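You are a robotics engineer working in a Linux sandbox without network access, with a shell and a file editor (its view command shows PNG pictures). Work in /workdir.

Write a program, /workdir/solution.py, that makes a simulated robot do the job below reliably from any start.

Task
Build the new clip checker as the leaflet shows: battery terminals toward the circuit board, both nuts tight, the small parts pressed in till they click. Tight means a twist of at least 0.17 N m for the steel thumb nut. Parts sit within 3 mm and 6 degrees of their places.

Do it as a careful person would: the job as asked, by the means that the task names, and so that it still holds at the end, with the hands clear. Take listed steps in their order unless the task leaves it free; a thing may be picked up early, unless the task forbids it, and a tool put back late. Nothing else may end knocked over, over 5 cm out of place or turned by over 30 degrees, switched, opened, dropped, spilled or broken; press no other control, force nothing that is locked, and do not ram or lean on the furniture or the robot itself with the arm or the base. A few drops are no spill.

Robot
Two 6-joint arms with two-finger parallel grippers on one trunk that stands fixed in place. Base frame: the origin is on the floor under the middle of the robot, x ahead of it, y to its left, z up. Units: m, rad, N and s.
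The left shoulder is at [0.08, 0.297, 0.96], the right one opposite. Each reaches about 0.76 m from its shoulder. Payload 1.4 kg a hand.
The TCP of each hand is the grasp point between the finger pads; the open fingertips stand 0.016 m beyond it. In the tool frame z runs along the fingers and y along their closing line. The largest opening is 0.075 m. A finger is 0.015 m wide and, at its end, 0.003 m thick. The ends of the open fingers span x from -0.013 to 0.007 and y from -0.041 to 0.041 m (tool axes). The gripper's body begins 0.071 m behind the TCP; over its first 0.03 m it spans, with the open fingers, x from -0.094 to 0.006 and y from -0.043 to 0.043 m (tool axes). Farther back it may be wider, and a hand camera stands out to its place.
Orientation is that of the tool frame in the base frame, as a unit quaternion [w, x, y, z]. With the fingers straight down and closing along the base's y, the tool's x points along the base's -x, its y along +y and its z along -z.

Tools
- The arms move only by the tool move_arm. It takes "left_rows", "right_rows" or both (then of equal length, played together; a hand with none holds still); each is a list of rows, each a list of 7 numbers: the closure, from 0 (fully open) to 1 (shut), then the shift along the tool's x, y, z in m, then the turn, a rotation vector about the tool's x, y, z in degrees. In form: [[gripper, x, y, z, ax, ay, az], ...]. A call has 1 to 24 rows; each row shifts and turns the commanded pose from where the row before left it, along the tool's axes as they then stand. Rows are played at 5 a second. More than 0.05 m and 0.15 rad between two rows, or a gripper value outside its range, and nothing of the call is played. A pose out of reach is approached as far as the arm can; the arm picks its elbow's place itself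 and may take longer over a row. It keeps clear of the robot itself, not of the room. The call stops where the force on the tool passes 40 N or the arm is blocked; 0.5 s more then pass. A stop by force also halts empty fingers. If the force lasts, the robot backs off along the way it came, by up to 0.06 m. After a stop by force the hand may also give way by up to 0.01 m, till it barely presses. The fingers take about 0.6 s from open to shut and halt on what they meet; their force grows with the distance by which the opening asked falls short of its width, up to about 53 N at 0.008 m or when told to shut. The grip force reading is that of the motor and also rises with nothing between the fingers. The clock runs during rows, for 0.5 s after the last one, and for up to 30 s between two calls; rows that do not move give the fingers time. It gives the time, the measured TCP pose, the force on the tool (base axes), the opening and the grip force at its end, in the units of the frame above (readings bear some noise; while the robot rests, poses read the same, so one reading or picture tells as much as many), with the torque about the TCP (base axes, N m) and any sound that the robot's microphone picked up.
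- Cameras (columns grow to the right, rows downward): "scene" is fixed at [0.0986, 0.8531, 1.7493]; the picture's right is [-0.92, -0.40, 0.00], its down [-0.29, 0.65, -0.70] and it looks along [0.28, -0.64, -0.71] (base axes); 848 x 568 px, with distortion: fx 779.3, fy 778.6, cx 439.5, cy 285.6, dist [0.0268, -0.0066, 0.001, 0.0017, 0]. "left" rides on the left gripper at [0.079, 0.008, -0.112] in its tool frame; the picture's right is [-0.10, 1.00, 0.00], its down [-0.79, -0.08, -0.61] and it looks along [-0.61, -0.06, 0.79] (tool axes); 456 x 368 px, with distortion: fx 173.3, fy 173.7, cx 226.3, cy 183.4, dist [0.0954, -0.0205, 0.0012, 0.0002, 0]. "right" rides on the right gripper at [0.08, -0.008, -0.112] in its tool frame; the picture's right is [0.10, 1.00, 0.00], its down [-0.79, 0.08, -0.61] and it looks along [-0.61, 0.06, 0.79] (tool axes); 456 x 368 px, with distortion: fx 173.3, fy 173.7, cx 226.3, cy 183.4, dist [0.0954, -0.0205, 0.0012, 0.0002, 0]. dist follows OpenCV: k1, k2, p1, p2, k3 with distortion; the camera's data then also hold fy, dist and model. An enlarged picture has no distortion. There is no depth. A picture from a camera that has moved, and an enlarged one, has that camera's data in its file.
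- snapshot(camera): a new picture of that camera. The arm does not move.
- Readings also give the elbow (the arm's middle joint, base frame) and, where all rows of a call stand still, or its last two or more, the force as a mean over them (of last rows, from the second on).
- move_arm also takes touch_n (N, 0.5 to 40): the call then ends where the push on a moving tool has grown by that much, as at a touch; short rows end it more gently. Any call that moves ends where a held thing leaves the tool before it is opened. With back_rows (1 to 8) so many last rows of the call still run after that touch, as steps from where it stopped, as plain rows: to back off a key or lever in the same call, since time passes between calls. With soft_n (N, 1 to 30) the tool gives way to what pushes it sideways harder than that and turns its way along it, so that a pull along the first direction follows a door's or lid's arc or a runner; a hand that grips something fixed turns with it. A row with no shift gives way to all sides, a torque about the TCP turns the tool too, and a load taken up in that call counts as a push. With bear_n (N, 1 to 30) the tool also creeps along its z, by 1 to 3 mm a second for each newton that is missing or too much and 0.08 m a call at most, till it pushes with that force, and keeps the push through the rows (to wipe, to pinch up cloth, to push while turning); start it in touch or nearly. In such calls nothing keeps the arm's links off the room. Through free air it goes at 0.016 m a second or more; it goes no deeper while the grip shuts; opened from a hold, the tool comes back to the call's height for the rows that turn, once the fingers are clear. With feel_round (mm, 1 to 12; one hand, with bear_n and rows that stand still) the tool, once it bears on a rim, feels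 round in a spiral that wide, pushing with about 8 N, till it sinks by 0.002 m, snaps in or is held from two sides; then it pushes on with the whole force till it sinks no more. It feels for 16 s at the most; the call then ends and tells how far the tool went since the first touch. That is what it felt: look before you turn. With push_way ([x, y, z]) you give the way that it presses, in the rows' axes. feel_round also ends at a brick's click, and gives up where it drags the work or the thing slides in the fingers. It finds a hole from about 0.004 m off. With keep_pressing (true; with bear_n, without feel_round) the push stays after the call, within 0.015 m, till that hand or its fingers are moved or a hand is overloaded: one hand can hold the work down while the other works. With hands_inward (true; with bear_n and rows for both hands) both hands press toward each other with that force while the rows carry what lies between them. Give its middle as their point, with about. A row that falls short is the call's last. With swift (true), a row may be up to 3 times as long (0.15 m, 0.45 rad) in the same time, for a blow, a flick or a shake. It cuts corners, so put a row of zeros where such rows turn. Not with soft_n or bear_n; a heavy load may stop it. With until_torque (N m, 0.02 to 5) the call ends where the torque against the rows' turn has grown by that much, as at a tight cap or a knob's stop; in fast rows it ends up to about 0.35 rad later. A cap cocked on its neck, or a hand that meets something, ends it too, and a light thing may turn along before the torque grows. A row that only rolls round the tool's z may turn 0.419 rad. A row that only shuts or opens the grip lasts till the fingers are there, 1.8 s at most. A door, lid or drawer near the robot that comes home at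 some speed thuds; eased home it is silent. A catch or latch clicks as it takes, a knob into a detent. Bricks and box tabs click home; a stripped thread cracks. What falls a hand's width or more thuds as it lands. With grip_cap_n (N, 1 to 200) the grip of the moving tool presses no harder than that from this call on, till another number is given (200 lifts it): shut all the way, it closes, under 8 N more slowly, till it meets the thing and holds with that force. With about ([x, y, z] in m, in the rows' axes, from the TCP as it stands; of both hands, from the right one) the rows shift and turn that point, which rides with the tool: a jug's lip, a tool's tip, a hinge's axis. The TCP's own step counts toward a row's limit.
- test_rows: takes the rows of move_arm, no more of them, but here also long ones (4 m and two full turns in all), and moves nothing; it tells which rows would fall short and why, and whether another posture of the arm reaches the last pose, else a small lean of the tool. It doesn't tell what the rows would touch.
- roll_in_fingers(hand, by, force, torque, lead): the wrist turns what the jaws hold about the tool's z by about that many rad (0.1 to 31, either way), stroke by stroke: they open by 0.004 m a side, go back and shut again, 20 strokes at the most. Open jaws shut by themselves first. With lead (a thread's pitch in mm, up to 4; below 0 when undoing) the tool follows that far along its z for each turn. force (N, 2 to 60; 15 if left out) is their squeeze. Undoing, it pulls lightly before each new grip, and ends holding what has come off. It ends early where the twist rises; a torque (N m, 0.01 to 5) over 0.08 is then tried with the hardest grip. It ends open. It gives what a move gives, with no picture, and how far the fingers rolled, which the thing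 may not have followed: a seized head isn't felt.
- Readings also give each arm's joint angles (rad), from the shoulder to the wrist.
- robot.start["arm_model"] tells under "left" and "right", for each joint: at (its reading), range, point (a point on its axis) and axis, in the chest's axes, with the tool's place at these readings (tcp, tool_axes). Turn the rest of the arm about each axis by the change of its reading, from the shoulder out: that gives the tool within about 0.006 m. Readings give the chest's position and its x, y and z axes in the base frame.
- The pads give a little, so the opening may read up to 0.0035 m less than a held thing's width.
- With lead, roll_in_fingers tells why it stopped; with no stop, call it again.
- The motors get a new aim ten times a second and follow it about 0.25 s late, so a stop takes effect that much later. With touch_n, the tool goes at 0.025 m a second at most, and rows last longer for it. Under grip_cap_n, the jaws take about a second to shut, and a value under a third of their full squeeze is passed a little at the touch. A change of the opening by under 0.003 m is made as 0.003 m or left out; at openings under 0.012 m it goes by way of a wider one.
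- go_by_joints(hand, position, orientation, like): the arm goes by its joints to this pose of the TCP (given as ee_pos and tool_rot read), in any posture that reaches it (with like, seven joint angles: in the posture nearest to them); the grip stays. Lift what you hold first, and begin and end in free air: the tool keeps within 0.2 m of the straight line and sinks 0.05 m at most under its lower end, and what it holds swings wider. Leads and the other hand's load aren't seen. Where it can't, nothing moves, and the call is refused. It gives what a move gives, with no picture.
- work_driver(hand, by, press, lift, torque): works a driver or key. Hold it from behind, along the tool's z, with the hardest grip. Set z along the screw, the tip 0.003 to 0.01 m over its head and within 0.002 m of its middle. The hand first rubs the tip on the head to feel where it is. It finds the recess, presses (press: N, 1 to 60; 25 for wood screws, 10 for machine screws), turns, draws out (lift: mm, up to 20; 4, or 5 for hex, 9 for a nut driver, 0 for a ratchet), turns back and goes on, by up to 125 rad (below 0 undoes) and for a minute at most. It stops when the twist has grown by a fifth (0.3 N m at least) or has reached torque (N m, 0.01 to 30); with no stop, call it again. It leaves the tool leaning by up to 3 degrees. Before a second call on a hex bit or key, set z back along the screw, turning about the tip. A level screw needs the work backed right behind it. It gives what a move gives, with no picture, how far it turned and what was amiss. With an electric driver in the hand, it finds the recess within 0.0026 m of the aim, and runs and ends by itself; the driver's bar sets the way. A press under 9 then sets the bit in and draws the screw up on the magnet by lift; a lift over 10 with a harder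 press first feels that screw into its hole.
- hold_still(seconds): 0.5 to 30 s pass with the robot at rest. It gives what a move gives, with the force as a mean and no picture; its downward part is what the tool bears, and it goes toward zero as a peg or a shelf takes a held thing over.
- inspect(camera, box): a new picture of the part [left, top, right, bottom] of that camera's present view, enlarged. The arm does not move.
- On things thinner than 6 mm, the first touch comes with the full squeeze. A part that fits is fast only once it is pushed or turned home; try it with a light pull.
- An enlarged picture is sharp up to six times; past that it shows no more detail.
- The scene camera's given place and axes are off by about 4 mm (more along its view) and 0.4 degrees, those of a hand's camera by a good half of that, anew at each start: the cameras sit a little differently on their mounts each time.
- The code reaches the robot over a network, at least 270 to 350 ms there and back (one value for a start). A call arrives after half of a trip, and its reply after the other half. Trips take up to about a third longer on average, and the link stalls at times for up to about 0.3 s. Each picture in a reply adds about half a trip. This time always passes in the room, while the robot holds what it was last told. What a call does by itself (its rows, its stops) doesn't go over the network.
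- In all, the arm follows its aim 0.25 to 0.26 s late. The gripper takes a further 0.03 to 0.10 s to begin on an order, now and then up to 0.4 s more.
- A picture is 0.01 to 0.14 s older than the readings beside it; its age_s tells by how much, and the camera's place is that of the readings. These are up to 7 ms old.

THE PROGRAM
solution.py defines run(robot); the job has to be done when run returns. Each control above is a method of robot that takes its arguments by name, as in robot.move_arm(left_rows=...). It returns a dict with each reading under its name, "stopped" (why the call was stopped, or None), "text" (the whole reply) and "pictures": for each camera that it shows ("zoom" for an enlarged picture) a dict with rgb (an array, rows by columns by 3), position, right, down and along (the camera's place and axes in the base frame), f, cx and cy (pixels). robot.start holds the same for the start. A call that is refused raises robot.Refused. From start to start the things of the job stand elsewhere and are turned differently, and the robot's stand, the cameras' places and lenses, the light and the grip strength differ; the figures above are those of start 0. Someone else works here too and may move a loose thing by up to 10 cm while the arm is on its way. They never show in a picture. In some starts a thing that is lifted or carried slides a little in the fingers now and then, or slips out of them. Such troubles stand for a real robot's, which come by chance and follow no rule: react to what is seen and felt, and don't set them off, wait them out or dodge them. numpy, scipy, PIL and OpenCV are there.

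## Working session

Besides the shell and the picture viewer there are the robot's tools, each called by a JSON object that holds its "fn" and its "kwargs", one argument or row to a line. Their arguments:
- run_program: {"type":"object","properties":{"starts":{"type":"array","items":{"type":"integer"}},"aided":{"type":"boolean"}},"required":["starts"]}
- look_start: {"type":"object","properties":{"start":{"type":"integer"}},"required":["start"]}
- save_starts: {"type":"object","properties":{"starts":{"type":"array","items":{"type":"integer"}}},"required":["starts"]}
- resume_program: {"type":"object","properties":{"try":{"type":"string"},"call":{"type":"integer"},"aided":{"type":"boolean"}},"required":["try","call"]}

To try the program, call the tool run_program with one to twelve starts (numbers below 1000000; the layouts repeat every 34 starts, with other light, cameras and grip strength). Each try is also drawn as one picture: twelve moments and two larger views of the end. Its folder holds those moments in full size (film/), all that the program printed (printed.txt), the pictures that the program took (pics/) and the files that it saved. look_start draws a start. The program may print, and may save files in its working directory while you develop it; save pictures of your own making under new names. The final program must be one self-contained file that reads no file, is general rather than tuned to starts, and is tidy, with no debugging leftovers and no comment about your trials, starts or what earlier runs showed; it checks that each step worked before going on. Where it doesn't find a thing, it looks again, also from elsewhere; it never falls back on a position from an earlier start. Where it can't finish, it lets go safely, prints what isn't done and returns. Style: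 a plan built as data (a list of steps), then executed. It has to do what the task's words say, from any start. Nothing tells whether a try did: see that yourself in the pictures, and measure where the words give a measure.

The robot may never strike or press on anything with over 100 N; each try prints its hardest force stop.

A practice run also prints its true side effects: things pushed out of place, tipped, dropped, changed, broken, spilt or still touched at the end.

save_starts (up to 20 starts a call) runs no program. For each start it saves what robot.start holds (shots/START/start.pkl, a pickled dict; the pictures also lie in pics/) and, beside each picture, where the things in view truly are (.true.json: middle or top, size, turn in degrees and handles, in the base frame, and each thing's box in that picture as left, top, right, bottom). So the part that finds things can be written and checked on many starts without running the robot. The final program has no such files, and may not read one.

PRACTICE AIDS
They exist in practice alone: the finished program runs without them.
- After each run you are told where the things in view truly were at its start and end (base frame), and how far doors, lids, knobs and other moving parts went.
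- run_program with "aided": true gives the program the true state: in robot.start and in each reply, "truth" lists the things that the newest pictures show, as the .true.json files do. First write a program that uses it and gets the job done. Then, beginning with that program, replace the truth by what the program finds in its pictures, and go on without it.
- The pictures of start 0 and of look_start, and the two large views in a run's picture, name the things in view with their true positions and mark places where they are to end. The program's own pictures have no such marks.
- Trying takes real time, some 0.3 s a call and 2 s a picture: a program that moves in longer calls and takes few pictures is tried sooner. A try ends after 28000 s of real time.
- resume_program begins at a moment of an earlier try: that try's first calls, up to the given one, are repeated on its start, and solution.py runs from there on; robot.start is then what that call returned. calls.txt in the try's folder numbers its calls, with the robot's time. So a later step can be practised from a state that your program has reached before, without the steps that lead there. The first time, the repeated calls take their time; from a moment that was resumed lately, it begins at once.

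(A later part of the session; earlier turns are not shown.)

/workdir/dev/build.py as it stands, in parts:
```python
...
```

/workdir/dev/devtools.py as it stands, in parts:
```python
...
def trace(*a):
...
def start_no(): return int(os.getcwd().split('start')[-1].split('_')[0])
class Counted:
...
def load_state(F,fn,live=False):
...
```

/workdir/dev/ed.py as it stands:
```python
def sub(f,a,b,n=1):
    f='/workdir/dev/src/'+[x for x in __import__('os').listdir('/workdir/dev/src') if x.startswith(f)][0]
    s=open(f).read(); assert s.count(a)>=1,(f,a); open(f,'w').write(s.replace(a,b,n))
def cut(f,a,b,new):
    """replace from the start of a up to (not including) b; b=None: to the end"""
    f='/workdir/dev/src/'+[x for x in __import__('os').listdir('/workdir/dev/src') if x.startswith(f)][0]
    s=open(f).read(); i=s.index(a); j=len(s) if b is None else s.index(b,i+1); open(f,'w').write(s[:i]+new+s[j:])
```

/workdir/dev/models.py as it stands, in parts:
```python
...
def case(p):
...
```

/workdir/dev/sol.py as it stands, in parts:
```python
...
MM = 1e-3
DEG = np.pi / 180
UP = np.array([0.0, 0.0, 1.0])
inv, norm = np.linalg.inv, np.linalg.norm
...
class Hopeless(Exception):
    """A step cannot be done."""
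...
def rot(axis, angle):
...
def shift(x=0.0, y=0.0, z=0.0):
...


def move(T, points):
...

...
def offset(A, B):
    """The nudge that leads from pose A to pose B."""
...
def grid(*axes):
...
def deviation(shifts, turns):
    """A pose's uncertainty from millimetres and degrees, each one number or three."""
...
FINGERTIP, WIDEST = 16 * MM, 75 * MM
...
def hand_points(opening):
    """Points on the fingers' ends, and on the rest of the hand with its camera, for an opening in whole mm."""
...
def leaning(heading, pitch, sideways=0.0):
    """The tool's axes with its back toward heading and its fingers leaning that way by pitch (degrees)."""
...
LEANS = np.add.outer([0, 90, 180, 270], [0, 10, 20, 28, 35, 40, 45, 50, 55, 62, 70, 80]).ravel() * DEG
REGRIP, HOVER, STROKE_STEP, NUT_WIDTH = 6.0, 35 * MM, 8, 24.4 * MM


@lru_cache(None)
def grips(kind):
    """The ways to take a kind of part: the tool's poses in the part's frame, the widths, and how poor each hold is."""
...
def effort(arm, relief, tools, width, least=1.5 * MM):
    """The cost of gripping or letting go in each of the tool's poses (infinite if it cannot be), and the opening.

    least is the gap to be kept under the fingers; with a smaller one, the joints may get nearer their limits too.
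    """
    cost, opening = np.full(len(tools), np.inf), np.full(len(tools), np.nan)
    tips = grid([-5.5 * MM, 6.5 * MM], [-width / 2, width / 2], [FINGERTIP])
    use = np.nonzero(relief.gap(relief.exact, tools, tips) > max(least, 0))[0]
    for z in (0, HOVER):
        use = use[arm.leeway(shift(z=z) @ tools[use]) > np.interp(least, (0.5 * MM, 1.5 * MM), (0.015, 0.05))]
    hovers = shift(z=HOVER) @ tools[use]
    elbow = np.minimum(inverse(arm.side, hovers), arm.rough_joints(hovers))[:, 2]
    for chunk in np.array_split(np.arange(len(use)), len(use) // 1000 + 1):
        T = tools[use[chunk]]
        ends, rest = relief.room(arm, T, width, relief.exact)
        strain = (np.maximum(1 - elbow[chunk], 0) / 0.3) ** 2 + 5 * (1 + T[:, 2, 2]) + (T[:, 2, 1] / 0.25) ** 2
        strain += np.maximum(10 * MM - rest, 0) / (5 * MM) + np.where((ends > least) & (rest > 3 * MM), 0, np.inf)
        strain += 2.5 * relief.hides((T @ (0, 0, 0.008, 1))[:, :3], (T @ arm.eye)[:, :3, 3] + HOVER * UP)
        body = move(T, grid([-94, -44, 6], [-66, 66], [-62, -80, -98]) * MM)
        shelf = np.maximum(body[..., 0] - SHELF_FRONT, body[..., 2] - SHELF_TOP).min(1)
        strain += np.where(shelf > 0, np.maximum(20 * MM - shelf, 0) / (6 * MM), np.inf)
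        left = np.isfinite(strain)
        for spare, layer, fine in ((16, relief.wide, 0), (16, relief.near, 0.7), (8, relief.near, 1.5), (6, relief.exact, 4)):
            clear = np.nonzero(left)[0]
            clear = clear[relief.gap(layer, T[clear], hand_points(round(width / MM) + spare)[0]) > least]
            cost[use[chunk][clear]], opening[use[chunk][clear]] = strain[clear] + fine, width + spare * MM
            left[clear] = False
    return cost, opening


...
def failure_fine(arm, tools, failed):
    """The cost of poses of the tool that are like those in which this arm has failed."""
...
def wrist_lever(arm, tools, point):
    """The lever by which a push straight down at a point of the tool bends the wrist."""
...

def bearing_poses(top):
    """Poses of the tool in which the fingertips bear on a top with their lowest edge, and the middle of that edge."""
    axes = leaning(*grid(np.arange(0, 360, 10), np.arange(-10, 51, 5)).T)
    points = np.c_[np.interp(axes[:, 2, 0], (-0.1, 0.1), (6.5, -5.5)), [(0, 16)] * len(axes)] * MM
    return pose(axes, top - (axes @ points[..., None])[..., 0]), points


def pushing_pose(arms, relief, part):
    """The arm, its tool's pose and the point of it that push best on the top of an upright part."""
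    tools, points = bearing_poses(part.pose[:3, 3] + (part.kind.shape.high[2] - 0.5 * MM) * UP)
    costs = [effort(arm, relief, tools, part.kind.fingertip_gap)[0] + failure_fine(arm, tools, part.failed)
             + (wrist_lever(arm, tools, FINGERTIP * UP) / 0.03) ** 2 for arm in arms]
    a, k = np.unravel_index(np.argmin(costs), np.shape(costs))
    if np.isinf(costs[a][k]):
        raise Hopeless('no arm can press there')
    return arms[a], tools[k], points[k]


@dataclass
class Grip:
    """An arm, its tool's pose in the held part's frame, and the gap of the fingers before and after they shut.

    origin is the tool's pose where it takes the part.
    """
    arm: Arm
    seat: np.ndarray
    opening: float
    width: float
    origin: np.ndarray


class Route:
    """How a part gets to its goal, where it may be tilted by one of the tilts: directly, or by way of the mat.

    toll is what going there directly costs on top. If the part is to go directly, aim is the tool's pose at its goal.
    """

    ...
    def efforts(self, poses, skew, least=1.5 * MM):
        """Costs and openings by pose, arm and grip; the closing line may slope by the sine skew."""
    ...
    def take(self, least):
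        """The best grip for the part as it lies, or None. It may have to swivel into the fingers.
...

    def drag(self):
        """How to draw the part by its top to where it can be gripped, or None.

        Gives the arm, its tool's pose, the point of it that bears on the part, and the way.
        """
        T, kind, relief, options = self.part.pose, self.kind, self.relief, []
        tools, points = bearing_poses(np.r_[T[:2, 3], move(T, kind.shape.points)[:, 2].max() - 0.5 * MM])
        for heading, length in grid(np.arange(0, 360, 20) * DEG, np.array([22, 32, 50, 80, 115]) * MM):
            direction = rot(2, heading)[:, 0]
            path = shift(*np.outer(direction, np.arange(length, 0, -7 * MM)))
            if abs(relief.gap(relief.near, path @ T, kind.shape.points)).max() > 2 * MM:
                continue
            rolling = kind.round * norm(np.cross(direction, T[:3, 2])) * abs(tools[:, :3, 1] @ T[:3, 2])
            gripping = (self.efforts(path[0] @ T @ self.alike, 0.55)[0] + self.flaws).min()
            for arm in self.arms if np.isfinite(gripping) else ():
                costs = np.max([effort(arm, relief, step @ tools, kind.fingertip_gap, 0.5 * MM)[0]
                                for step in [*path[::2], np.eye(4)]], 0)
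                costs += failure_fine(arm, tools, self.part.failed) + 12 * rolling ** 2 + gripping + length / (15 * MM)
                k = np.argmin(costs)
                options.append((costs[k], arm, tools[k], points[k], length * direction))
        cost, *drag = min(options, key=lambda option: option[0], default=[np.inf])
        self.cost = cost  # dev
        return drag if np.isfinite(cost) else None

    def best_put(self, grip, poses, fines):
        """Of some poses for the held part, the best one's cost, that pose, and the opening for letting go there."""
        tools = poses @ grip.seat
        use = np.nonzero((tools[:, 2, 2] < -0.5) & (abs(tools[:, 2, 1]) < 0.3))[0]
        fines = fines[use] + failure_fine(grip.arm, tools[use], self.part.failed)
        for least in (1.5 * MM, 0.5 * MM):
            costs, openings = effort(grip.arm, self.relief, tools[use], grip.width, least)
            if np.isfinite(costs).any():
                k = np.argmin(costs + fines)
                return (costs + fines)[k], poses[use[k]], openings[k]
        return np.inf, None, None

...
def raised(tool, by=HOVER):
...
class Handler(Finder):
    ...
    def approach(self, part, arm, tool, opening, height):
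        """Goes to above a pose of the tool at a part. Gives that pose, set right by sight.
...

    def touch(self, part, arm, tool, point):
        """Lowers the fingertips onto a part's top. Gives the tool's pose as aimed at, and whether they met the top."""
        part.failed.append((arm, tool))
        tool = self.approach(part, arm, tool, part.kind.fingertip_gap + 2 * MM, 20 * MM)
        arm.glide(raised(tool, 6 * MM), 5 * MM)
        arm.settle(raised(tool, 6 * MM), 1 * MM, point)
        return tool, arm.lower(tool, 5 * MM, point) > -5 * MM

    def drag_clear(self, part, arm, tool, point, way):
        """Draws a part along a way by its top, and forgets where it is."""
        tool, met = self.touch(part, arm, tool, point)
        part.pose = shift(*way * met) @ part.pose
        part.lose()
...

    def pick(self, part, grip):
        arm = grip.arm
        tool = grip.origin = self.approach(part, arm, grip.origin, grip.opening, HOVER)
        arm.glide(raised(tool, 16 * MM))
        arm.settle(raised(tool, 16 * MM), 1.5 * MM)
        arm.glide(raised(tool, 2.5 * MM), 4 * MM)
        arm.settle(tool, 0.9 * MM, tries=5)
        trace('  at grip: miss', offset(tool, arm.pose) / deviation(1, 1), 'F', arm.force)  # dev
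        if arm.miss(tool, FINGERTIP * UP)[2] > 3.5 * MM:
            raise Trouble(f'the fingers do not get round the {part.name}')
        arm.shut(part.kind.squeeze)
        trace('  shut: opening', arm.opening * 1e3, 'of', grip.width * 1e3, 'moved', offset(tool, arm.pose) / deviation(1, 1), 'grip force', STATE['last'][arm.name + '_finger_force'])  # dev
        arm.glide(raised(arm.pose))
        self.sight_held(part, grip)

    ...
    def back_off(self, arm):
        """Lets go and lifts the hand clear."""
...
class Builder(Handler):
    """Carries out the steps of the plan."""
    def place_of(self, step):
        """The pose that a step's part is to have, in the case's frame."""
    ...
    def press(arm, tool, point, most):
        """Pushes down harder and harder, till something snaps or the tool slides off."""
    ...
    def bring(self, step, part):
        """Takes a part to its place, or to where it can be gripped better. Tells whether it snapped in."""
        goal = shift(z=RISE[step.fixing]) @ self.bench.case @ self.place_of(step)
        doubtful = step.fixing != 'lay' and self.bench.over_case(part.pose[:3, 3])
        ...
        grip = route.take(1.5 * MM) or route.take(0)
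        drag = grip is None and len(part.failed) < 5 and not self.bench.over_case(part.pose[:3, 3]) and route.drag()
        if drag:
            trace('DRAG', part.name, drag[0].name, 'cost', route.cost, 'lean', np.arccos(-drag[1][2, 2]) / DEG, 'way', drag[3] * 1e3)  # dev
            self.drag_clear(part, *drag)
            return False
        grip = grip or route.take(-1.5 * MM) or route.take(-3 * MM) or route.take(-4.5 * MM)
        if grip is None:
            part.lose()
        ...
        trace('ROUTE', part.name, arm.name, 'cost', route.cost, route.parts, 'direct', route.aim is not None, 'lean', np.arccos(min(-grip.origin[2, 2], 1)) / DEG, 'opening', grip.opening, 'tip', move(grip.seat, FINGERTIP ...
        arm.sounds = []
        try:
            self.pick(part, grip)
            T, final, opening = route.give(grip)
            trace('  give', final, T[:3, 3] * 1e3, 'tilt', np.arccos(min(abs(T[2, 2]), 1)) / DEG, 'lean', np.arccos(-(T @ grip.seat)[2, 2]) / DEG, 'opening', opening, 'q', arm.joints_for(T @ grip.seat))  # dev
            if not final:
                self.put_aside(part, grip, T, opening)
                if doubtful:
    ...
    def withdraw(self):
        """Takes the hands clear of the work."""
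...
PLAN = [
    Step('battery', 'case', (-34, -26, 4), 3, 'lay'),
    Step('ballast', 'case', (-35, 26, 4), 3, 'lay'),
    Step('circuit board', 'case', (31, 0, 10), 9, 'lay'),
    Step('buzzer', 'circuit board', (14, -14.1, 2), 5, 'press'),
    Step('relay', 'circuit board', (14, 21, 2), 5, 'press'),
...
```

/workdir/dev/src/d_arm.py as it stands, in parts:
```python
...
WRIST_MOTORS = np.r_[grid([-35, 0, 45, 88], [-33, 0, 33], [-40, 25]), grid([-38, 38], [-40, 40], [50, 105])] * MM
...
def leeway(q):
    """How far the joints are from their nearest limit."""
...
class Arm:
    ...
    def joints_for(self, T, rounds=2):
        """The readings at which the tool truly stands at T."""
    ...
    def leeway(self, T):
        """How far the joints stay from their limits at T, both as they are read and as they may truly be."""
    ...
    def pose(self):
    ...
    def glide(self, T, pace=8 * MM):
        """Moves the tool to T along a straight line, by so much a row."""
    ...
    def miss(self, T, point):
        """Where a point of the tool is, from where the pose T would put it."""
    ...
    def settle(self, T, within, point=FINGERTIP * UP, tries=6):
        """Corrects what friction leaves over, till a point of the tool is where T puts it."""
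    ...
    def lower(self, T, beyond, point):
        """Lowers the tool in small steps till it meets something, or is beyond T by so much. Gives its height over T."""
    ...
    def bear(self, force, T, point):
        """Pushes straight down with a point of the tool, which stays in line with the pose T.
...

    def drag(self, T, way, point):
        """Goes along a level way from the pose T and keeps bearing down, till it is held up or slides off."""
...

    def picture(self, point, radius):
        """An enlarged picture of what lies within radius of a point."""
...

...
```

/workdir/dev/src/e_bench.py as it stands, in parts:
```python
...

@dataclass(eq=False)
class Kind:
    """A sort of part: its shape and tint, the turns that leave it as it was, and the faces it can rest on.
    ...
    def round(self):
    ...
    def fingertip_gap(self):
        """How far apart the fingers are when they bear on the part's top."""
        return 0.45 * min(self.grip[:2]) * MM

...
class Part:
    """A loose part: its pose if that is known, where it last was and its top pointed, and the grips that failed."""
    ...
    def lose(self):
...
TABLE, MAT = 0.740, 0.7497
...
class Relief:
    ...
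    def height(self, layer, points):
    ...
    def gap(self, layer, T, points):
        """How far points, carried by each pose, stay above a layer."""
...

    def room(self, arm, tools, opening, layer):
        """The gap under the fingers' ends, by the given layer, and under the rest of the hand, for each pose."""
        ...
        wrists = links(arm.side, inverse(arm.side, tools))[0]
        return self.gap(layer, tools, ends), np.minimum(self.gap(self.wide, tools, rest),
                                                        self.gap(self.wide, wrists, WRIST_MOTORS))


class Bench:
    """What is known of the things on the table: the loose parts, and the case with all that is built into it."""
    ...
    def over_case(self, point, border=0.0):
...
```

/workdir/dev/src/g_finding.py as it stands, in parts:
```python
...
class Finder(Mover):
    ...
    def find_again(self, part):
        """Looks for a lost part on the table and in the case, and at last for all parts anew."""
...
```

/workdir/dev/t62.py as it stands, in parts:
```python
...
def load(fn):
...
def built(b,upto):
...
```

```bash
cd /workdir/dev; cat > /tmp/e2.py <<'EOF'
from ed import *
cut('d_','    def drag(self, T, way, point):','    def picture(self, point, radius):','')
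cut('h_','def bearing_poses(top):','@dataclass\nclass Grip','''def pushing_pose(arms, relief, part):
    """The arm, its tool's pose and the point of it that push best on the top of an upright part."""
    axes = leaning(*grid(np.arange(0, 360, 10), np.arange(-10, 51, 5)).T)
    points = np.c_[np.interp(axes[:, 2, 0], (-0.1, 0.1), (6.5, -5.5)), [(0, 16)] * len(axes)] * MM
    top = part.pose[:3, 3] + (part.kind.shape.high[2] - 0.5 * MM) * UP
    tools = pose(axes, top - (axes @ points[..., None])[..., 0])
    costs = [effort(arm, relief, tools, part.kind.fingertip_gap)[0] + failure_fine(arm, tools, part.failed)
             + (wrist_lever(arm, tools, FINGERTIP * UP) / 0.03) ** 2 for arm in arms]
    a, k = np.unravel_index(np.argmin(costs), np.shape(costs))
    if np.isinf(costs[a][k]):
        raise Hopeless('no arm can press there')
    return arms[a], tools[k], points[k]


def shoving_poses(point, gap):
    """Poses of the tool in which the lowest bit of the fingers, so far apart, stands on a point."""
    axes = leaning(*grid(np.arange(0, 360, 10), np.arange(-20, 51, 5), np.arange(-24, 25, 8)).T)
    ends = move(pose(axes), hand_points(round(gap / MM))[0])
    lowest = ends[..., 2:].min(1)
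    low = ends[..., 2:] < lowest[:, None] + 6 * MM
    return pose(axes, point - np.c_[(ends[..., :2] * low).sum(1) / low.sum(1), lowest])


def skew_fine(axes, direction):
    """The cost of a push that goes neither along the axes nor across them."""
    return 3 * np.sin(2 * np.arccos(np.clip(axes @ direction, -1, 1))) ** 2


''')
cut('h_','    def drag(self):','    def best_put(self','''    def shove(self):
        """How to push the part to where it can be gripped: the arm and its tool's poses on the way. Or None."""
        T, kind, relief, options = self.part.pose, self.kind, self.relief, []
        level, behind = relief.height(relief.exact, T[:3, 3]), kind.shape.radius + 11 * MM
        tools = shoving_poses(np.r_[T[:2, 3], level + 4.5 * MM], kind.fingertip_gap)
        for heading, length in grid(np.arange(0, 360, 10) * DEG, np.array([22, 32, 50, 80, 115, 150]) * MM):
            direction = rot(2, heading)[:, 0]
            path = shift(*np.outer(direction, np.linspace(0, length, 24)))
            if abs(relief.gap(relief.near, path @ T, kind.shape.points)).max() > 2 * MM:
                continue
            gripping = (self.efforts(path[-1] @ T @ self.alike, 0.55)[0] + self.flaws).min()
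            way = shift(*np.outer(direction, np.linspace(-behind, length - 10 * MM, int(length / (12 * MM)) + 2)))
            for arm in self.arms if np.isfinite(gripping) else ():
                costs = np.max([effort(arm, relief, step @ tools, kind.fingertip_gap, 0.5 * MM)[0] for step in way], 0)
                costs += skew_fine(tools[:, :3, 1], direction) + skew_fine(T[:3, 2], direction)
                costs += failure_fine(arm, way[0] @ tools, self.part.failed) + gripping + length / (25 * MM)
                options.append((costs.min(), arm, way @ tools[np.argmin(costs)]))
        cost, *shove = min(options, key=lambda option: option[0], default=[np.inf])
        self.cost = cost  # dev
        return shove if np.isfinite(cost) else None

''')
sub('h_','''    least is the gap to be kept under the fingers; with a smaller one, the joints may get nearer their limits too.
''','''    least is the gap to be kept under the fingers; with a small one, the rest of the hand may get nearer to things
    too, and the joints to their limits.
''')
sub('h_','relief.room(arm, T, width, relief.exact)','relief.room(arm, T, width, relief.exact, tight=least < 1 * MM)')
sub('e_','''    def room(self, arm, tools, opening, layer):''','''    def room(self, arm, tools, opening, layer, tight=False):''')
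sub('e_','''        return self.gap(layer, tools, ends), np.minimum(self.gap(self.wide, tools, rest),
                                                        self.gap(self.wide, wrists, WRIST_MOTORS))''','''        return self.gap(layer, tools, ends), np.minimum(self.gap(self.near if tight else self.wide, tools, rest),
                                                        self.gap(self.wide, wrists, WRIST_MOTORS))''')
sub('e_','''How far apart the fingers are when they bear on the part's top.''','''How far apart the fingers are when they push the part.''')
cut('i_','    def touch(self, part, arm, tool, point):','    def pick(self, part, grip):','''    def shove(self, part, arm, tools):
        """Pushes a part along with the fingertips, through some poses of the tool, and forgets where it is."""
        part.failed.append((arm, tools[0]))
        seen = self.approach(part, arm, tools[0], part.kind.fingertip_gap, HOVER)
        part.pose = tools[-1] @ inv(tools[1]) @ part.pose
        part.lose()
        for tool in [raised(seen, 16 * MM), *seen @ inv(tools[0]) @ tools]:
            arm.glide(tool, 3 * MM)
            arm.settle(tool, 1.5 * MM, tries=3)
            trace('    shove', offset(tool, arm.pose) / deviation(1, 1), 'F', arm.force)  # dev
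            if norm(arm.miss(tool, FINGERTIP * UP)) > 6 * MM:
                break
        self.back_off(arm)

''')
sub('j_','''        drag = grip is None and len(part.failed) < 5 and not self.bench.over_case(part.pose[:3, 3]) and route.drag()
        if drag:
            trace('DRAG', part.name, drag[0].name, 'cost', route.cost, 'lean', np.arccos(-drag[1][2, 2]) / DEG, 'way', drag[3] * 1e3)  # dev
            self.drag_clear(part, *drag)
            return False
''','''        shove = grip is None and not self.bench.over_case(part.pose[:3, 3]) and route.shove()
        if shove:
            trace('SHOVE', part.name, shove[0].name, 'cost', route.cost, 'lean', np.arccos(-shove[1][0, 2, 2]) / DEG, 'way', (shove[1][-1] - shove[1][0])[:3, 3] * 1e3)  # dev
            self.shove(part, *shove)
            return False
''')
sub('j_','''        arm.sounds = []
        tool, met = self.touch(part, arm, tool, point)
        if met:
            self.press(arm, tool, point, 36)
        with suppress(Trouble):
            arm.bear(0, arm.pose, point)
''','''        part.failed.append((arm, tool))
        tool = self.approach(part, arm, tool, part.kind.fingertip_gap + 2 * MM, 20 * MM)
        arm.sounds = []
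        with suppress(Trouble):
            arm.glide(raised(tool, 6 * MM), 5 * MM)
            arm.settle(raised(tool, 6 * MM), 1 * MM, point)
            if arm.lower(tool, 5 * MM, point) > -5 * MM:
                self.press(arm, tool, point, 36)
            arm.bear(0, arm.pose, point)
''')
EOF
PYTHONPATH=. python3 /tmp/e2.py; python3 build.py lib; cat > t64.py <<'EOF'
from t62 import *
import time
for fn,name,upto in (('/workdir/runs/033_start12/state/11.pkl','red lens',0),('/workdir/dry/5.pkl','orange lens',13)):
    b,arms=load(fn); built(b,upto); part=[p for p in b.parts if p.name==name][0]; T=part.pose
    print(name,'in case frame',move(inv(b.case),T[:3,3])*1e3,'axis',T[:3,2],'at',T[:3,3])
    step=[s for s in PLAN if s.part==name][0]; F=Builder.__new__(Builder); F.bench=b
    t=time.time(); r=Route(arms,b,part,b.case@F.place_of(step),(3,),0)
    print([r.take(l*MM) is not None for l in (1.5,0,-1.5,-3,-4.5)],time.time()-t)
    for k in range(3):
        t=time.time(); d=r.shove()
        if d is None: print('no shove'); break
        print(d[0].name,'cost',r.cost,'lean',np.arccos(-d[1][0,2,2])/DEG,'x',d[1][0,:3,0],'y',d[1][0,:3,1],'way',(d[1][-1]-d[1][0])[:3,3]*1e3,'q',d[0].joints_for(d[1][0]),time.time()-t)
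        part.failed.append((d[0],d[1][0]))
EOF
python3 t64.py
```

```text
2189 lines
red lens in case frame [44.11 79.48  6.99] axis [-0.23 -0.97  0.  ] at [ 0.59 -0.11  0.76]
[False, False, False, False, False] 6.80249285697937
no shove
orange lens in case frame [ 9.85 86.79  6.99] axis [-0.99  0.15  0.  ] at [0.64 0.02 0.76]
[False, False, False, False, False] 5.855991363525391
no shove
```

```bash
cd /workdir/dev; cat > t65.py <<'EOF'
from t62 import *
import time
G=grid(np.arange(0,360,10),np.arange(-20,51,5),np.arange(-24,25,8))
for fn,name,upto in (('/workdir/runs/033_start12/state/11.pkl','red lens',0),('/workdir/dry/5.pkl','orange lens',13)):
  b,arms=load(fn); built(b,upto); part=[p for p in b.parts if p.name==name][0]; T=part.pose; kind=part.kind; relief=b.relief(part)
  for h in (4.5,7,9):
   for out in (0,4):
    for gap in (0.0,kind.fingertip_gap):
     tools=shoving_poses(np.r_[T[:2,3]+(out*MM,0),MAT+h*MM],gap)
     res=[]
     for arm in arms:
        lee=np.minimum(arm.leeway(tools),arm.leeway(shift(z=HOVER)@tools)); k=np.nonzero(lee>0.015)[0]
        ends,rest=relief.room(arm,tools[k],gap,relief.exact,True)
        c=effort(arm,relief,tools[k],gap,0.5*MM)[0]
        j=np.argmax(np.minimum(ends,rest))
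        res.append((arm.name,len(k),int(np.isfinite(c).sum()),G[k[j]].tolist(),float(round(ends[j]*1e3,1)),float(round(rest[j]*1e3,1))))
     print(name,h,out,round(gap*1e3),res)
EOF
python3 t65.py
```

```text
red lens 4.5 0 0 [('left', 75, 0, [270, 50, 16], 4.5, -17.0), ('right', 856, 9, [0, 15, 24], 4.5, 10.3)]
red lens 4.5 0 6 [('left', 73, 0, [270, 50, 16], 4.5, -16.5), ('right', 852, 2, [0, 15, 24], 4.5, 10.7)]
red lens 4.5 4 0 [('left', 65, 0, [270, 50, 16], 4.5, -17.0), ('right', 828, 67, [0, 15, 24], 4.5, 21.5)]
red lens 4.5 4 6 [('left', 65, 0, [270, 50, 16], 4.5, -16.5), ('right', 825, 30, [0, 20, 8], 4.5, 8.6)]
red lens 7 0 0 [('left', 75, 0, [270, 50, 16], 7.0, -14.5), ('right', 854, 20, [0, 15, 24], 7.0, 12.8)]
red lens 7 0 6 [('left', 73, 0, [270, 50, 16], 7.0, -14.0), ('right', 851, 6, [0, 15, 24], 7.0, 13.2)]
red lens 7 4 0 [('left', 65, 0, [270, 50, 16], 7.0, -14.5), ('right', 825, 88, [0, 20, 8], 7.0, 10.3)]
red lens 7 4 6 [('left', 64, 0, [270, 50, 16], 7.0, -14.0), ('right', 822, 43, [0, 20, 8], 7.0, 11.1)]
red lens 9 0 0 [('left', 74, 0, [270, 50, 16], 9.0, -12.5), ('right', 849, 38, [0, 15, 24], 9.0, 14.8)]
red lens 9 0 6 [('left', 72, 0, [270, 50, 16], 9.0, -12.0), ('right', 847, 16, [0, 15, 24], 9.0, 15.2)]
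red lens 9 4 0 [('left', 65, 0, [270, 50, 16], 9.0, -12.5), ('right', 825, 111, [0, 20, 8], 9.0, 12.3)]
red lens 9 4 6 [('left', 64, 0, [270, 50, 16], 9.0, -12.0), ('right', 821, 72, [0, 20, 8], 9.0, 13.1)]
orange lens 4.5 0 0 [('left', 185, 0, [310, 50, -8], 4.5, -8.4), ('right', 113, 0, [40, 50, 16], 4.5, -6.1)]
orange lens 4.5 0 6 [('left', 181, 0, [10, 35, -16], 4.5, -5.5), ('right', 112, 0, [30, 45, 16], 4.5, -7.7)]
orange lens 4.5 4 0 [('left', 168, 0, [290, 45, 8], 4.5, -6.5), ('right', 95, 0, [30, 50, 24], 4.5, -6.0)]
orange lens 4.5 4 6 [('left', 165, 0, [20, 30, -24], 4.5, -5.6), ('right', 94, 0, [30, 50, 24], 4.5, -4.5)]
orange lens 7 0 0 [('left', 184, 0, [310, 50, -8], 7.0, -5.9), ('right', 111, 0, [40, 50, 16], 7.0, -3.6)]
orange lens 7 0 6 [('left', 180, 0, [10, 35, -16], 7.0, -3.0), ('right', 107, 0, [30, 50, 24], 7.0, -7.3)]
orange lens 7 4 0 [('left', 165, 0, [290, 45, 8], 7.0, -4.0), ('right', 94, 0, [30, 50, 24], 7.0, -3.5)]
orange lens 7 4 6 [('left', 163, 0, [20, 30, -24], 7.0, -3.1), ('right', 93, 0, [30, 50, 24], 7.0, -2.0)]
orange lens 9 0 0 [('left', 181, 0, [310, 50, -8], 9.0, -3.9), ('right', 111, 0, [40, 50, 16], 9.0, -1.6)]
orange lens 9 0 6 [('left', 180, 0, [10, 35, -16], 9.0, -1.0), ('right', 107, 0, [30, 50, 24], 9.0, -5.3)]
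orange lens 9 4 0 [('left', 165, 0, [290, 45, 8], 9.0, -2.0), ('right', 94, 0, [30, 50, 24], 9.0, -1.5)]
orange lens 9 4 6 [('left', 161, 0, [20, 30, -24], 9.0, -1.1), ('right', 93, 0, [30, 50, 24], 9.0, 0.0)]
```

```bash
cd /workdir/dev; cat > /tmp/e3.py <<'EOF'
from ed import *
cut('h_','    def shove(self):','    def best_put(self','''    def free_run(self, direction):
        """How far the part has to slide in a direction till it can be gripped; zero if it cannot get so far."""
        for length in np.array([12, 22, 32, 50, 80, 115, 150]) * MM:
            path = shift(*np.outer(direction, np.linspace(0, length, 24))) @ self.part.pose
            if abs(self.relief.gap(self.relief.near, path, self.kind.shape.points)).max() > 2 * MM:
                break
            if np.isfinite(self.efforts(path[-1] @ self.alike, 0.55)[0]).any():
                return length
        return 0

    def shove(self):
        """How to push the part to where it can be gripped: the arm and its tool's poses on the way. Or None.

        The fingers come down as far behind the part, and push as deep under its top, as there is room for.
        """
        T, shape, gap, options = self.part.pose, self.kind.shape, self.kind.fingertip_gap, []
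        tools = shoving_poses(np.r_[T[:2, 3], move(T, shape.points)[:, 2].max()], gap)
        for direction in rot(2, np.arange(0, 360, 10) * DEG)[..., 0]:
            length = self.free_run(direction)
            strokes = grid([9 * MM, 6 * MM, 3 * MM], [0, shape.radius / 2, shape.radius + 10 * MM]) if length else ()
            for arm, (depth, behind) in itertools.product(self.arms, strokes):
                stops = np.linspace(-behind, length, int((length + behind) / (12 * MM)) + 2)
                way = shift(*(np.outer(stops, direction) - depth * UP).T)
                costs = np.zeros(len(tools))
                for step in way:
                    use = np.isfinite(costs)
                    costs[use] = np.maximum(costs[use], effort(arm, self.relief, step @ tools[use], gap, 0)[0])
                costs += skew_fine(tools[:, :3, 1], direction) + skew_fine(T[:3, 2], direction)
                costs += failure_fine(arm, way[0] @ tools, self.part.failed)
                costs += length / (15 * MM) - depth / MM - behind / (2 * MM)
                options.append((costs.min(), arm, way @ tools[np.argmin(costs)]))
        cost, *shove = min(options, key=lambda option: option[0], default=[np.inf])
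        self.cost = cost  # dev
        return shove if np.isfinite(cost) else None

''')
sub('h_','np.arange(-20, 51, 5), np.arange(-24, 25, 8)).T)','np.arange(-10, 51, 3), np.arange(-24, 25, 8)).T)')
sub('h_','(rest > 3 * MM)','(rest > least + 1.5 * MM)')
EOF
PYTHONPATH=. python3 /tmp/e3.py; python3 build.py lib; sed -i "s/'way',(d\[1\]/'start',(move(d[1][0],FINGERTIP*UP)-T[:3,3])*1e3,'way',(d[1]/" t64.py; python3 t64.py
```

```text
2203 lines
red lens in case frame [44.11 79.48  6.99] axis [-0.23 -0.97  0.  ] at [ 0.59 -0.11  0.76]
[False, False, False, False, False] 7.021963834762573
right cost 2.8254442859398896 lean 24.280042250505872 x [-0.92  0.   -0.39] y [-0.05  0.99  0.13] start [2.41 1.02 7.29] way [21.67 -3.82  0.  ] q [0.32 1.05 1.05 0.59 1.57 0.37] 4.834714651107788
right cost 5.825444285939906 lean 24.280042250505872 x [-0.92  0.   -0.39] y [-0.05  0.99  0.13] start [2.41 1.02 7.29] way [21.67 -3.82  0.  ] q [0.32 1.05 1.05 0.59 1.57 0.37] 4.811949729919434
right cost 7.64200109034911 lean 38.05499207320926 x [ 0.28 -0.77 -0.57] y [-0.96 -0.18 -0.23] start [0.61 4.17 9.07] way [21.67 -3.82  0.  ] q [ 0.23  1.09  1.02  0.77  0.96 -1.45] 4.883650064468384
orange lens in case frame [ 9.85 86.79  6.99] axis [-0.99  0.15  0.  ] at [0.64 0.02 0.76]
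[False, False, False, False, False] 5.9023520946502686
no shove
```

```bash
cd /workdir/dev; cat > /tmp/e4.py <<'EOF'
from ed import *
sub('h_','''                    costs[use] = np.maximum(costs[use], effort(arm, self.relief, step @ tools[use], gap, 0)[0])''','''                    costs[use] = np.maximum(costs[use], effort(arm, self.relief, step @ tools[use], gap, -2 * MM)[0])''')
sub('h_','np.arange(-24, 25, 8)).T)','np.arange(-30, 31, 10)).T)')
EOF
PYTHONPATH=. python3 /tmp/e4.py; python3 build.py lib;  python3 t64.py
```

```text
2203 lines
red lens in case frame [44.11 79.48  6.99] axis [-0.23 -0.97  0.  ] at [ 0.59 -0.11  0.76]
[False, False, False, False, False] 6.641737222671509
right cost 1.6833244848122213 lean 27.99089071778283 x [-0.94  0.   -0.34] y [-0.12  0.94  0.32] start [2.44 2.32 2.14] way [21.67 -3.82  0.  ] q [0.25 1.09 1.03 0.58 1.33 0.31] 5.1229352951049805
right cost 3.7060088867994523 lean 10.76276702275952 x [0.   1.   0.07] y [ 0.98 -0.01  0.17] start [0.79 0.72 2.41] way [20.67 -7.52  0.  ] q [0.27 1.09 1.01 0.84 1.57 1.92] 5.544599533081055
right cost 4.68333207062264 lean 27.99089071778283 x [-0.94  0.   -0.34] y [-0.12  0.94  0.32] start [2.44 2.32 2.14] way [21.67 -3.82  0.  ] q [0.25 1.09 1.03 0.58 1.33 0.31] 5.486352205276489
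orange lens in case frame [ 9.85 86.79  6.99] axis [-0.99  0.15  0.  ] at [0.64 0.02 0.76]
[False, False, False, False, False] 5.802839279174805
right cost 16.39062575268398 lean 46.965600460266316 x [ 0.27 -0.74 -0.62] y [-0.92 -0.01 -0.39] start [ 2.16  4.42 10.36] way [   0. -150.    0.] q [ 0.43  1.27  0.78  0.37  1.04 -1.16] 3.8278794288635254
right cost 19.390625752683988 lean 46.965600460266316 x [ 0.27 -0.74 -0.62] y [-0.92 -0.01 -0.39] start [ 2.16  4.42 10.36] way [   0. -150.    0.] q [ 0.43  1.27  0.78  0.37  1.04 -1.16] 3.933234453201294
right cost 22.390625752683995 lean 46.965600460266316 x [ 0.27 -0.74 -0.62] y [-0.92 -0.01 -0.39] start [ 2.16  4.42 10.36] way [   0. -150.    0.] q [ 0.43  1.27  0.78  0.37  1.04 -1.16] 3.883012294769287
```

```bash
cd /workdir/dev; cat > /tmp/e5.py <<'EOF'
from ed import *
cut('h_','def skew_fine(','@dataclass\nclass Grip','')
cut('h_','    def shove(self):','    def best_put(self','''    def shove(self):
        """How to push the part to where it can be gripped: the arm and its tool's poses on the way. Or None.

        The fingers come down as far behind the part, and push as deep under its top, as there is room for.
        """
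        T, shape, gap, options = self.part.pose, self.kind.shape, self.kind.fingertip_gap, []
        tools = shoving_poses(np.r_[T[:2, 3], move(T, shape.points)[:, 2].max()], gap)
        rolls = self.kind.round and abs(T[2, 2]) < 0.5
        for direction in rot(2, np.arctan2(T[1, 2], T[0, 2]) + np.arange(0, 360, 90 if rolls else 15) * DEG)[..., 0]:
            length = self.free_run(direction)
            for arm, (depth, behind, fine) in itertools.product(self.arms, SHOVES) if length else ():
                start = -behind * (shape.radius + 10 * MM)
                stops = np.linspace(start, length, int((length - start) / (12 * MM)) + 2)
                way, costs = shift(*(np.outer(stops, direction) - depth * MM * UP).T), np.zeros(len(tools))
                for step in way:
                    use = np.isfinite(costs)
                    costs[use] = np.maximum(costs[use], effort(arm, self.relief, step @ tools[use], gap, -2 * MM)[0])
                cornerwise = np.sin(2 * np.arccos(tools[:, :3, 1] @ direction)) ** 2
                costs += failure_fine(arm, way[0] @ tools, self.part.failed) + 3 * cornerwise
                options.append((costs.min() + fine + length / (15 * MM), arm, way @ tools[np.argmin(costs)]))
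        cost, *shove = min(options, key=lambda option: option[0], default=[np.inf])
        self.cost = cost  # dev
        return shove if np.isfinite(cost) else None

''')
sub('h_','''REGRIP, HOVER, STROKE_STEP, NUT_WIDTH = 6.0, 35 * MM, 8, 24.4 * MM
''','''REGRIP, HOVER, STROKE_STEP, NUT_WIDTH = 6.0, 35 * MM, 8, 24.4 * MM

# Ways to shove a part: how deep under its top (mm), how far behind it the fingers start (1 is clear of it), and a fine.
SHOVES = [(9, 1, 0), (6, 1, 3), (3, 0.8, 7), (3, 0.3, 10), (2, 0, 15)]
''')
EOF
PYTHONPATH=. python3 /tmp/e5.py; python3 build.py lib;  python3 t64.py
```

```text
2200 lines
red lens in case frame [44.11 79.48  6.99] axis [-0.23 -0.97  0.  ] at [ 0.59 -0.11  0.76]
[False, False, False, False, False] 6.843345880508423
right cost 20.358555641884617 lean 24.971171129135325 x [-0.92  0.   -0.39] y [-0.07  0.98  0.16] start [2.58 1.44 8.48] way [21.43 -4.99  0.  ] q [0.31 1.05 1.07 0.57 1.54 0.36] 0.7989044189453125
right cost 23.358555641884617 lean 24.971171129135325 x [-0.92  0.   -0.39] y [-0.07  0.98  0.16] start [2.58 1.44 8.48] way [21.43 -4.99  0.  ] q [0.31 1.05 1.07 0.57 1.54 0.36] 0.7714824676513672
right cost 23.368544281326137 lean 12.186096667182284 x [0.   0.99 0.12] y [ 0.98 -0.02  0.17] start [1.19 1.29 6.69] way [21.43 -4.99  0.  ] q [0.25 1.08 1.03 0.82 1.51 1.91] 0.7786831855773926
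orange lens in case frame [ 9.85 86.79  6.99] axis [-0.99  0.15  0.  ] at [0.64 0.02 0.76]
[False, False, False, False, False] 5.695599794387817
left cost 34.64744429212497 lean 30.240865502659467 x [-0.34 -0.94  0.07] y [-0.83  0.26 -0.5 ] start [ 3.7  -1.91  8.37] way [ 16.98 113.74   0.  ] q [0.37 1.27 0.75 0.59 1.53 1.67] 0.5066375732421875
left cost 34.66854326193515 lean 38.88765090023644 x [-0.84 -0.31 -0.44] y [-0.09  0.89 -0.45] start [ 3.8  -2.88 10.54] way [ 16.98 113.74   0.  ] q [0.38 1.27 0.73 0.46 1.46 0.69] 0.52260422706604
left cost 37.65845940297586 lean 30.240865502659467 x [-0.34 -0.94  0.07] y [-0.83  0.26 -0.5 ] start [ 3.7  -1.91  8.37] way [ 16.98 113.74   0.  ] q [0.37 1.27 0.75 0.59 1.53 1.67] 0.5254409313201904
```

```bash
cd /workdir/dev; cat > /tmp/e6.py <<'EOF'
from ed import *
cut('h_','''        for direction in rot(2, np.arctan2(T[1, 2]''','''        cost, *shove''','''        for R in rot(2, np.arctan2(T[1, 2], T[0, 2]) + np.arange(0, 360, 90 if rolls else 15) * DEG):
            length = self.free_run(R[:, 0])
            for arm, aside, (depth, behind, fine) in itertools.product(self.arms, (0, -4, 4), SHOVES) if length else ():
                start = -behind * (shape.radius + 10 * MM)
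                stops = np.linspace(start, length, int((length - start) / (12 * MM)) + 2)
                way, costs = shift(*R @ grid(stops, [aside * MM], [-depth * MM]).T), np.zeros(len(tools))
                for step in way:
                    use = np.isfinite(costs)
                    costs[use] = np.maximum(costs[use], effort(arm, self.relief, step @ tools[use], gap, -2 * MM)[0])
                cornerwise = np.sin(2 * np.arccos(tools[:, :3, 1] @ R[:, 0])) ** 2
                costs += failure_fine(arm, way[0] @ tools, self.part.failed) + 3 * cornerwise
                costs += fine + abs(aside) + length / (15 * MM)
                options.append((costs.min(), arm, way @ tools[np.argmin(costs)]))
''')
EOF
PYTHONPATH=. python3 /tmp/e6.py; python3 build.py lib;  python3 t64.py; python3 -c "
import pickle; print(pickle.load(open('/workdir/runs/033_start12/state/11.pkl','rb'))['calls'])"; sed -n 1195,1204p /workdir/runs/033_start12/calls.txt | cut -c1-150; ls /workdir/runs | tail -30
```

```text
2201 lines
red lens in case frame [44.11 79.48  6.99] axis [-0.23 -0.97  0.  ] at [ 0.59 -0.11  0.76]
[False, False, False, False, False] 6.958340167999268
right cost 20.358555641884617 lean 24.971171129135325 x [-0.92  0.   -0.39] y [-0.07  0.98  0.16] start [2.58 1.44 8.48] way [21.43 -4.99  0.  ] q [0.31 1.05 1.07 0.57 1.54 0.36] 2.1010704040527344
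right cost 23.358555641884617 lean 24.971171129135325 x [-0.92  0.   -0.39] y [-0.07  0.98  0.16] start [2.58 1.44 8.48] way [21.43 -4.99  0.  ] q [0.31 1.05 1.07 0.57 1.54 0.36] 2.392371654510498
right cost 23.368544281326137 lean 12.186096667182284 x [0.   0.99 0.12] y [ 0.98 -0.02  0.17] start [1.19 1.29 6.69] way [21.43 -4.99  0.  ] q [0.25 1.08 1.03 0.82 1.51 1.91] 2.1588029861450195
orange lens in case frame [ 9.85 86.79  6.99] axis [-0.99  0.15  0.  ] at [0.64 0.02 0.76]
[False, False, False, False, False] 5.749480247497559
left cost 34.64744429212497 lean 30.240865502659467 x [-0.34 -0.94  0.07] y [-0.83  0.26 -0.5 ] start [ 3.7  -1.91  8.37] way [ 16.98 113.74   0.  ] q [0.37 1.27 0.75 0.59 1.53 1.67] 1.0466101169586182
left cost 34.668543261935156 lean 38.88765090023644 x [-0.84 -0.31 -0.44] y [-0.09  0.89 -0.45] start [ 3.8  -2.88 10.54] way [ 16.98 113.74   0.  ] q [0.38 1.27 0.73 0.46 1.46 0.69] 1.0735564231872559
left cost 35.248436043665 lean 47.0 x [-0.34  0.59 -0.73] y [0.87 0.5  0.  ] start [ 6.2  -4.47  9.75] way [ 16.98 113.74   0.  ] q [ 0.35  1.32  0.67  0.45  1.09 -0.47] 1.0306720733642578
1201
1195 2545.4 s move_arm
1196 2547.0 s move_arm
1197 2548.5 s move_arm
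1198 2550.0 s move_arm
1199 2551.6 s move_arm
1200 2554.4 s move_arm
1201 2555.9 s move_arm
1202 2591.2 s move_arm
028_start0
028_start1
028_start10
028_start11
028_start13
028_start16
028_start17
028_start4
028_start8
029_start17
029_start4
030_start17
031_start12
031_start2
031_start3
031_start5
031_start7
031_start9
032_start12
032_start13
032_start17
032_start19
032_start6
032_start8
033_start10
033_start12
033_start13
033_start16
033_start17
033_start4
```

```bash
cd /workdir/dev; ls ../cache | tr '\n' ' '; cat > x_shove.py <<'EOF'
def run(robot):
    import traceback
    global SHOVES
    robot=Counted(robot)
    F=Builder(robot,Bench([Part(s.part) for s in PLAN])); cache=f'/workdir/cache/{start_no()}.pkl'
    try:
        load_state(F,cache); F.active=F.arms[0]
        b=F.bench; goal=b.case@shift(0.022,0.04,0.05)
        def once(part,tag):
            route=Route(F.arms,b,part,goal,(3,),0); s=route.shove(); T=part.pose
            if not s: trace('RESULT',tag,'no shove'); return
            way=(s[1][-1]-s[1][0])[:3,3]
            try: F.shove(part,*s)
            except Trouble as t: trace('TROUBLE',t); F.back_off(F.active)
            if part.pose is None: F.find_again(part)
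            trace('RESULT',tag,part.name,s[0].name,'cost',route.cost,'way',way*1e3,'moved',(part.pose-T)[:3,3]*1e3,'axis',T[:3,2],part.pose[:3,2])
        if start_no()==5:
            part=[p for p in b.parts if p.name=='orange lens'][0]
            for k in range(5):
                route=Route(F.arms,b,part,goal,(3,),0)
                if route.take(1.5*MM) or route.take(0): trace('RESULT grippable'); break
                once(part,'behind')
        else:
            def free_run(s,d):
                path=shift(*np.outer(d,np.linspace(-0.03,0.06,24)))@s.part.pose
                along=abs(d@s.part.pose[:3,2])>0.7
                return 0.03*(abs(s.relief.gap(s.relief.wide,path,s.kind.shape.points)).max()<2*MM and along==ALONG and d@(b.case-s.part.pose)[:3,3]>-0.1)
            Route.free_run=free_run
            parts=[p for p in b.parts if 'lens' in p.name and p.pose is not None and abs(p.pose[2,2])<0.3]
            for k,(stroke,ALONG) in enumerate([((9,1,0),False),((3,.8,0),False),((2,0,0),False),((6,1,0),True),((3,.3,0),False),((2,0,0),True)]):
                SHOVES=[stroke]; once(parts[k%len(parts)],f'{stroke} along={ALONG}')
    except Exception: trace(traceback.format_exc()); print('failed')
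    F.withdraw()
EOF
python3 build.py x_shove.py; python3 - <<'EOF'
import pickle,numpy as np
np.set_printoptions(precision=3,suppress=True)
for s in (2,3,7,9):
    S=pickle.load(open(f'/workdir/cache/{s}.pkl','rb')); print(s,[(n[:3],T[:3,3],round(T[2,2],1)) for n,T in S['parts'] if 'lens' in n and T is not None])
EOF
```

```text
10.pkl 12.pkl 13.pkl 16.pkl 17.pkl 19.pkl 2.pkl 3.pkl 4.pkl 5.pkl 6.pkl 7.pkl 8.pkl 9.pkl pics0.pkl pics1.pkl pics10.pkl pics11.pkl pics12.pkl pics13.pkl pics16.pkl pics17.pkl pics19.pkl pics2.pkl pics3.pkl pics4.pkl pics5.pkl pics6.pkl pics7.pkl pics8.pkl pics9.pkl 2236 lines
2 [('red', array([ 0.277, -0.128,  0.757]), np.float64(0.0)), ('gre', array([0.229, 0.184, 0.747]), np.float64(-0.0)), ('ora', array([ 0.223, -0.061,  0.747]), np.float64(-0.0))]
3 [('red', array([0.365, 0.138, 0.757]), np.float64(0.0)), ('gre', array([ 0.584, -0.077,  0.747]), np.float64(-0.0)), ('ora', array([ 0.356, -0.162,  0.757]), np.float64(0.0))]
7 [('red', array([0.238, 0.118, 0.757]), np.float64(0.0)), ('gre', array([ 0.304, -0.082,  0.757]), np.float64(0.0)), ('ora', array([ 0.189, -0.197,  0.747]), np.float64(0.0))]
9 [('red', array([0.386, 0.039, 0.757]), np.float64(0.0)), ('gre', array([ 0.55 , -0.039,  0.757]), np.float64(0.0)), ('ora', array([0.603, 0.141, 0.757]), np.float64(0.0))]
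```

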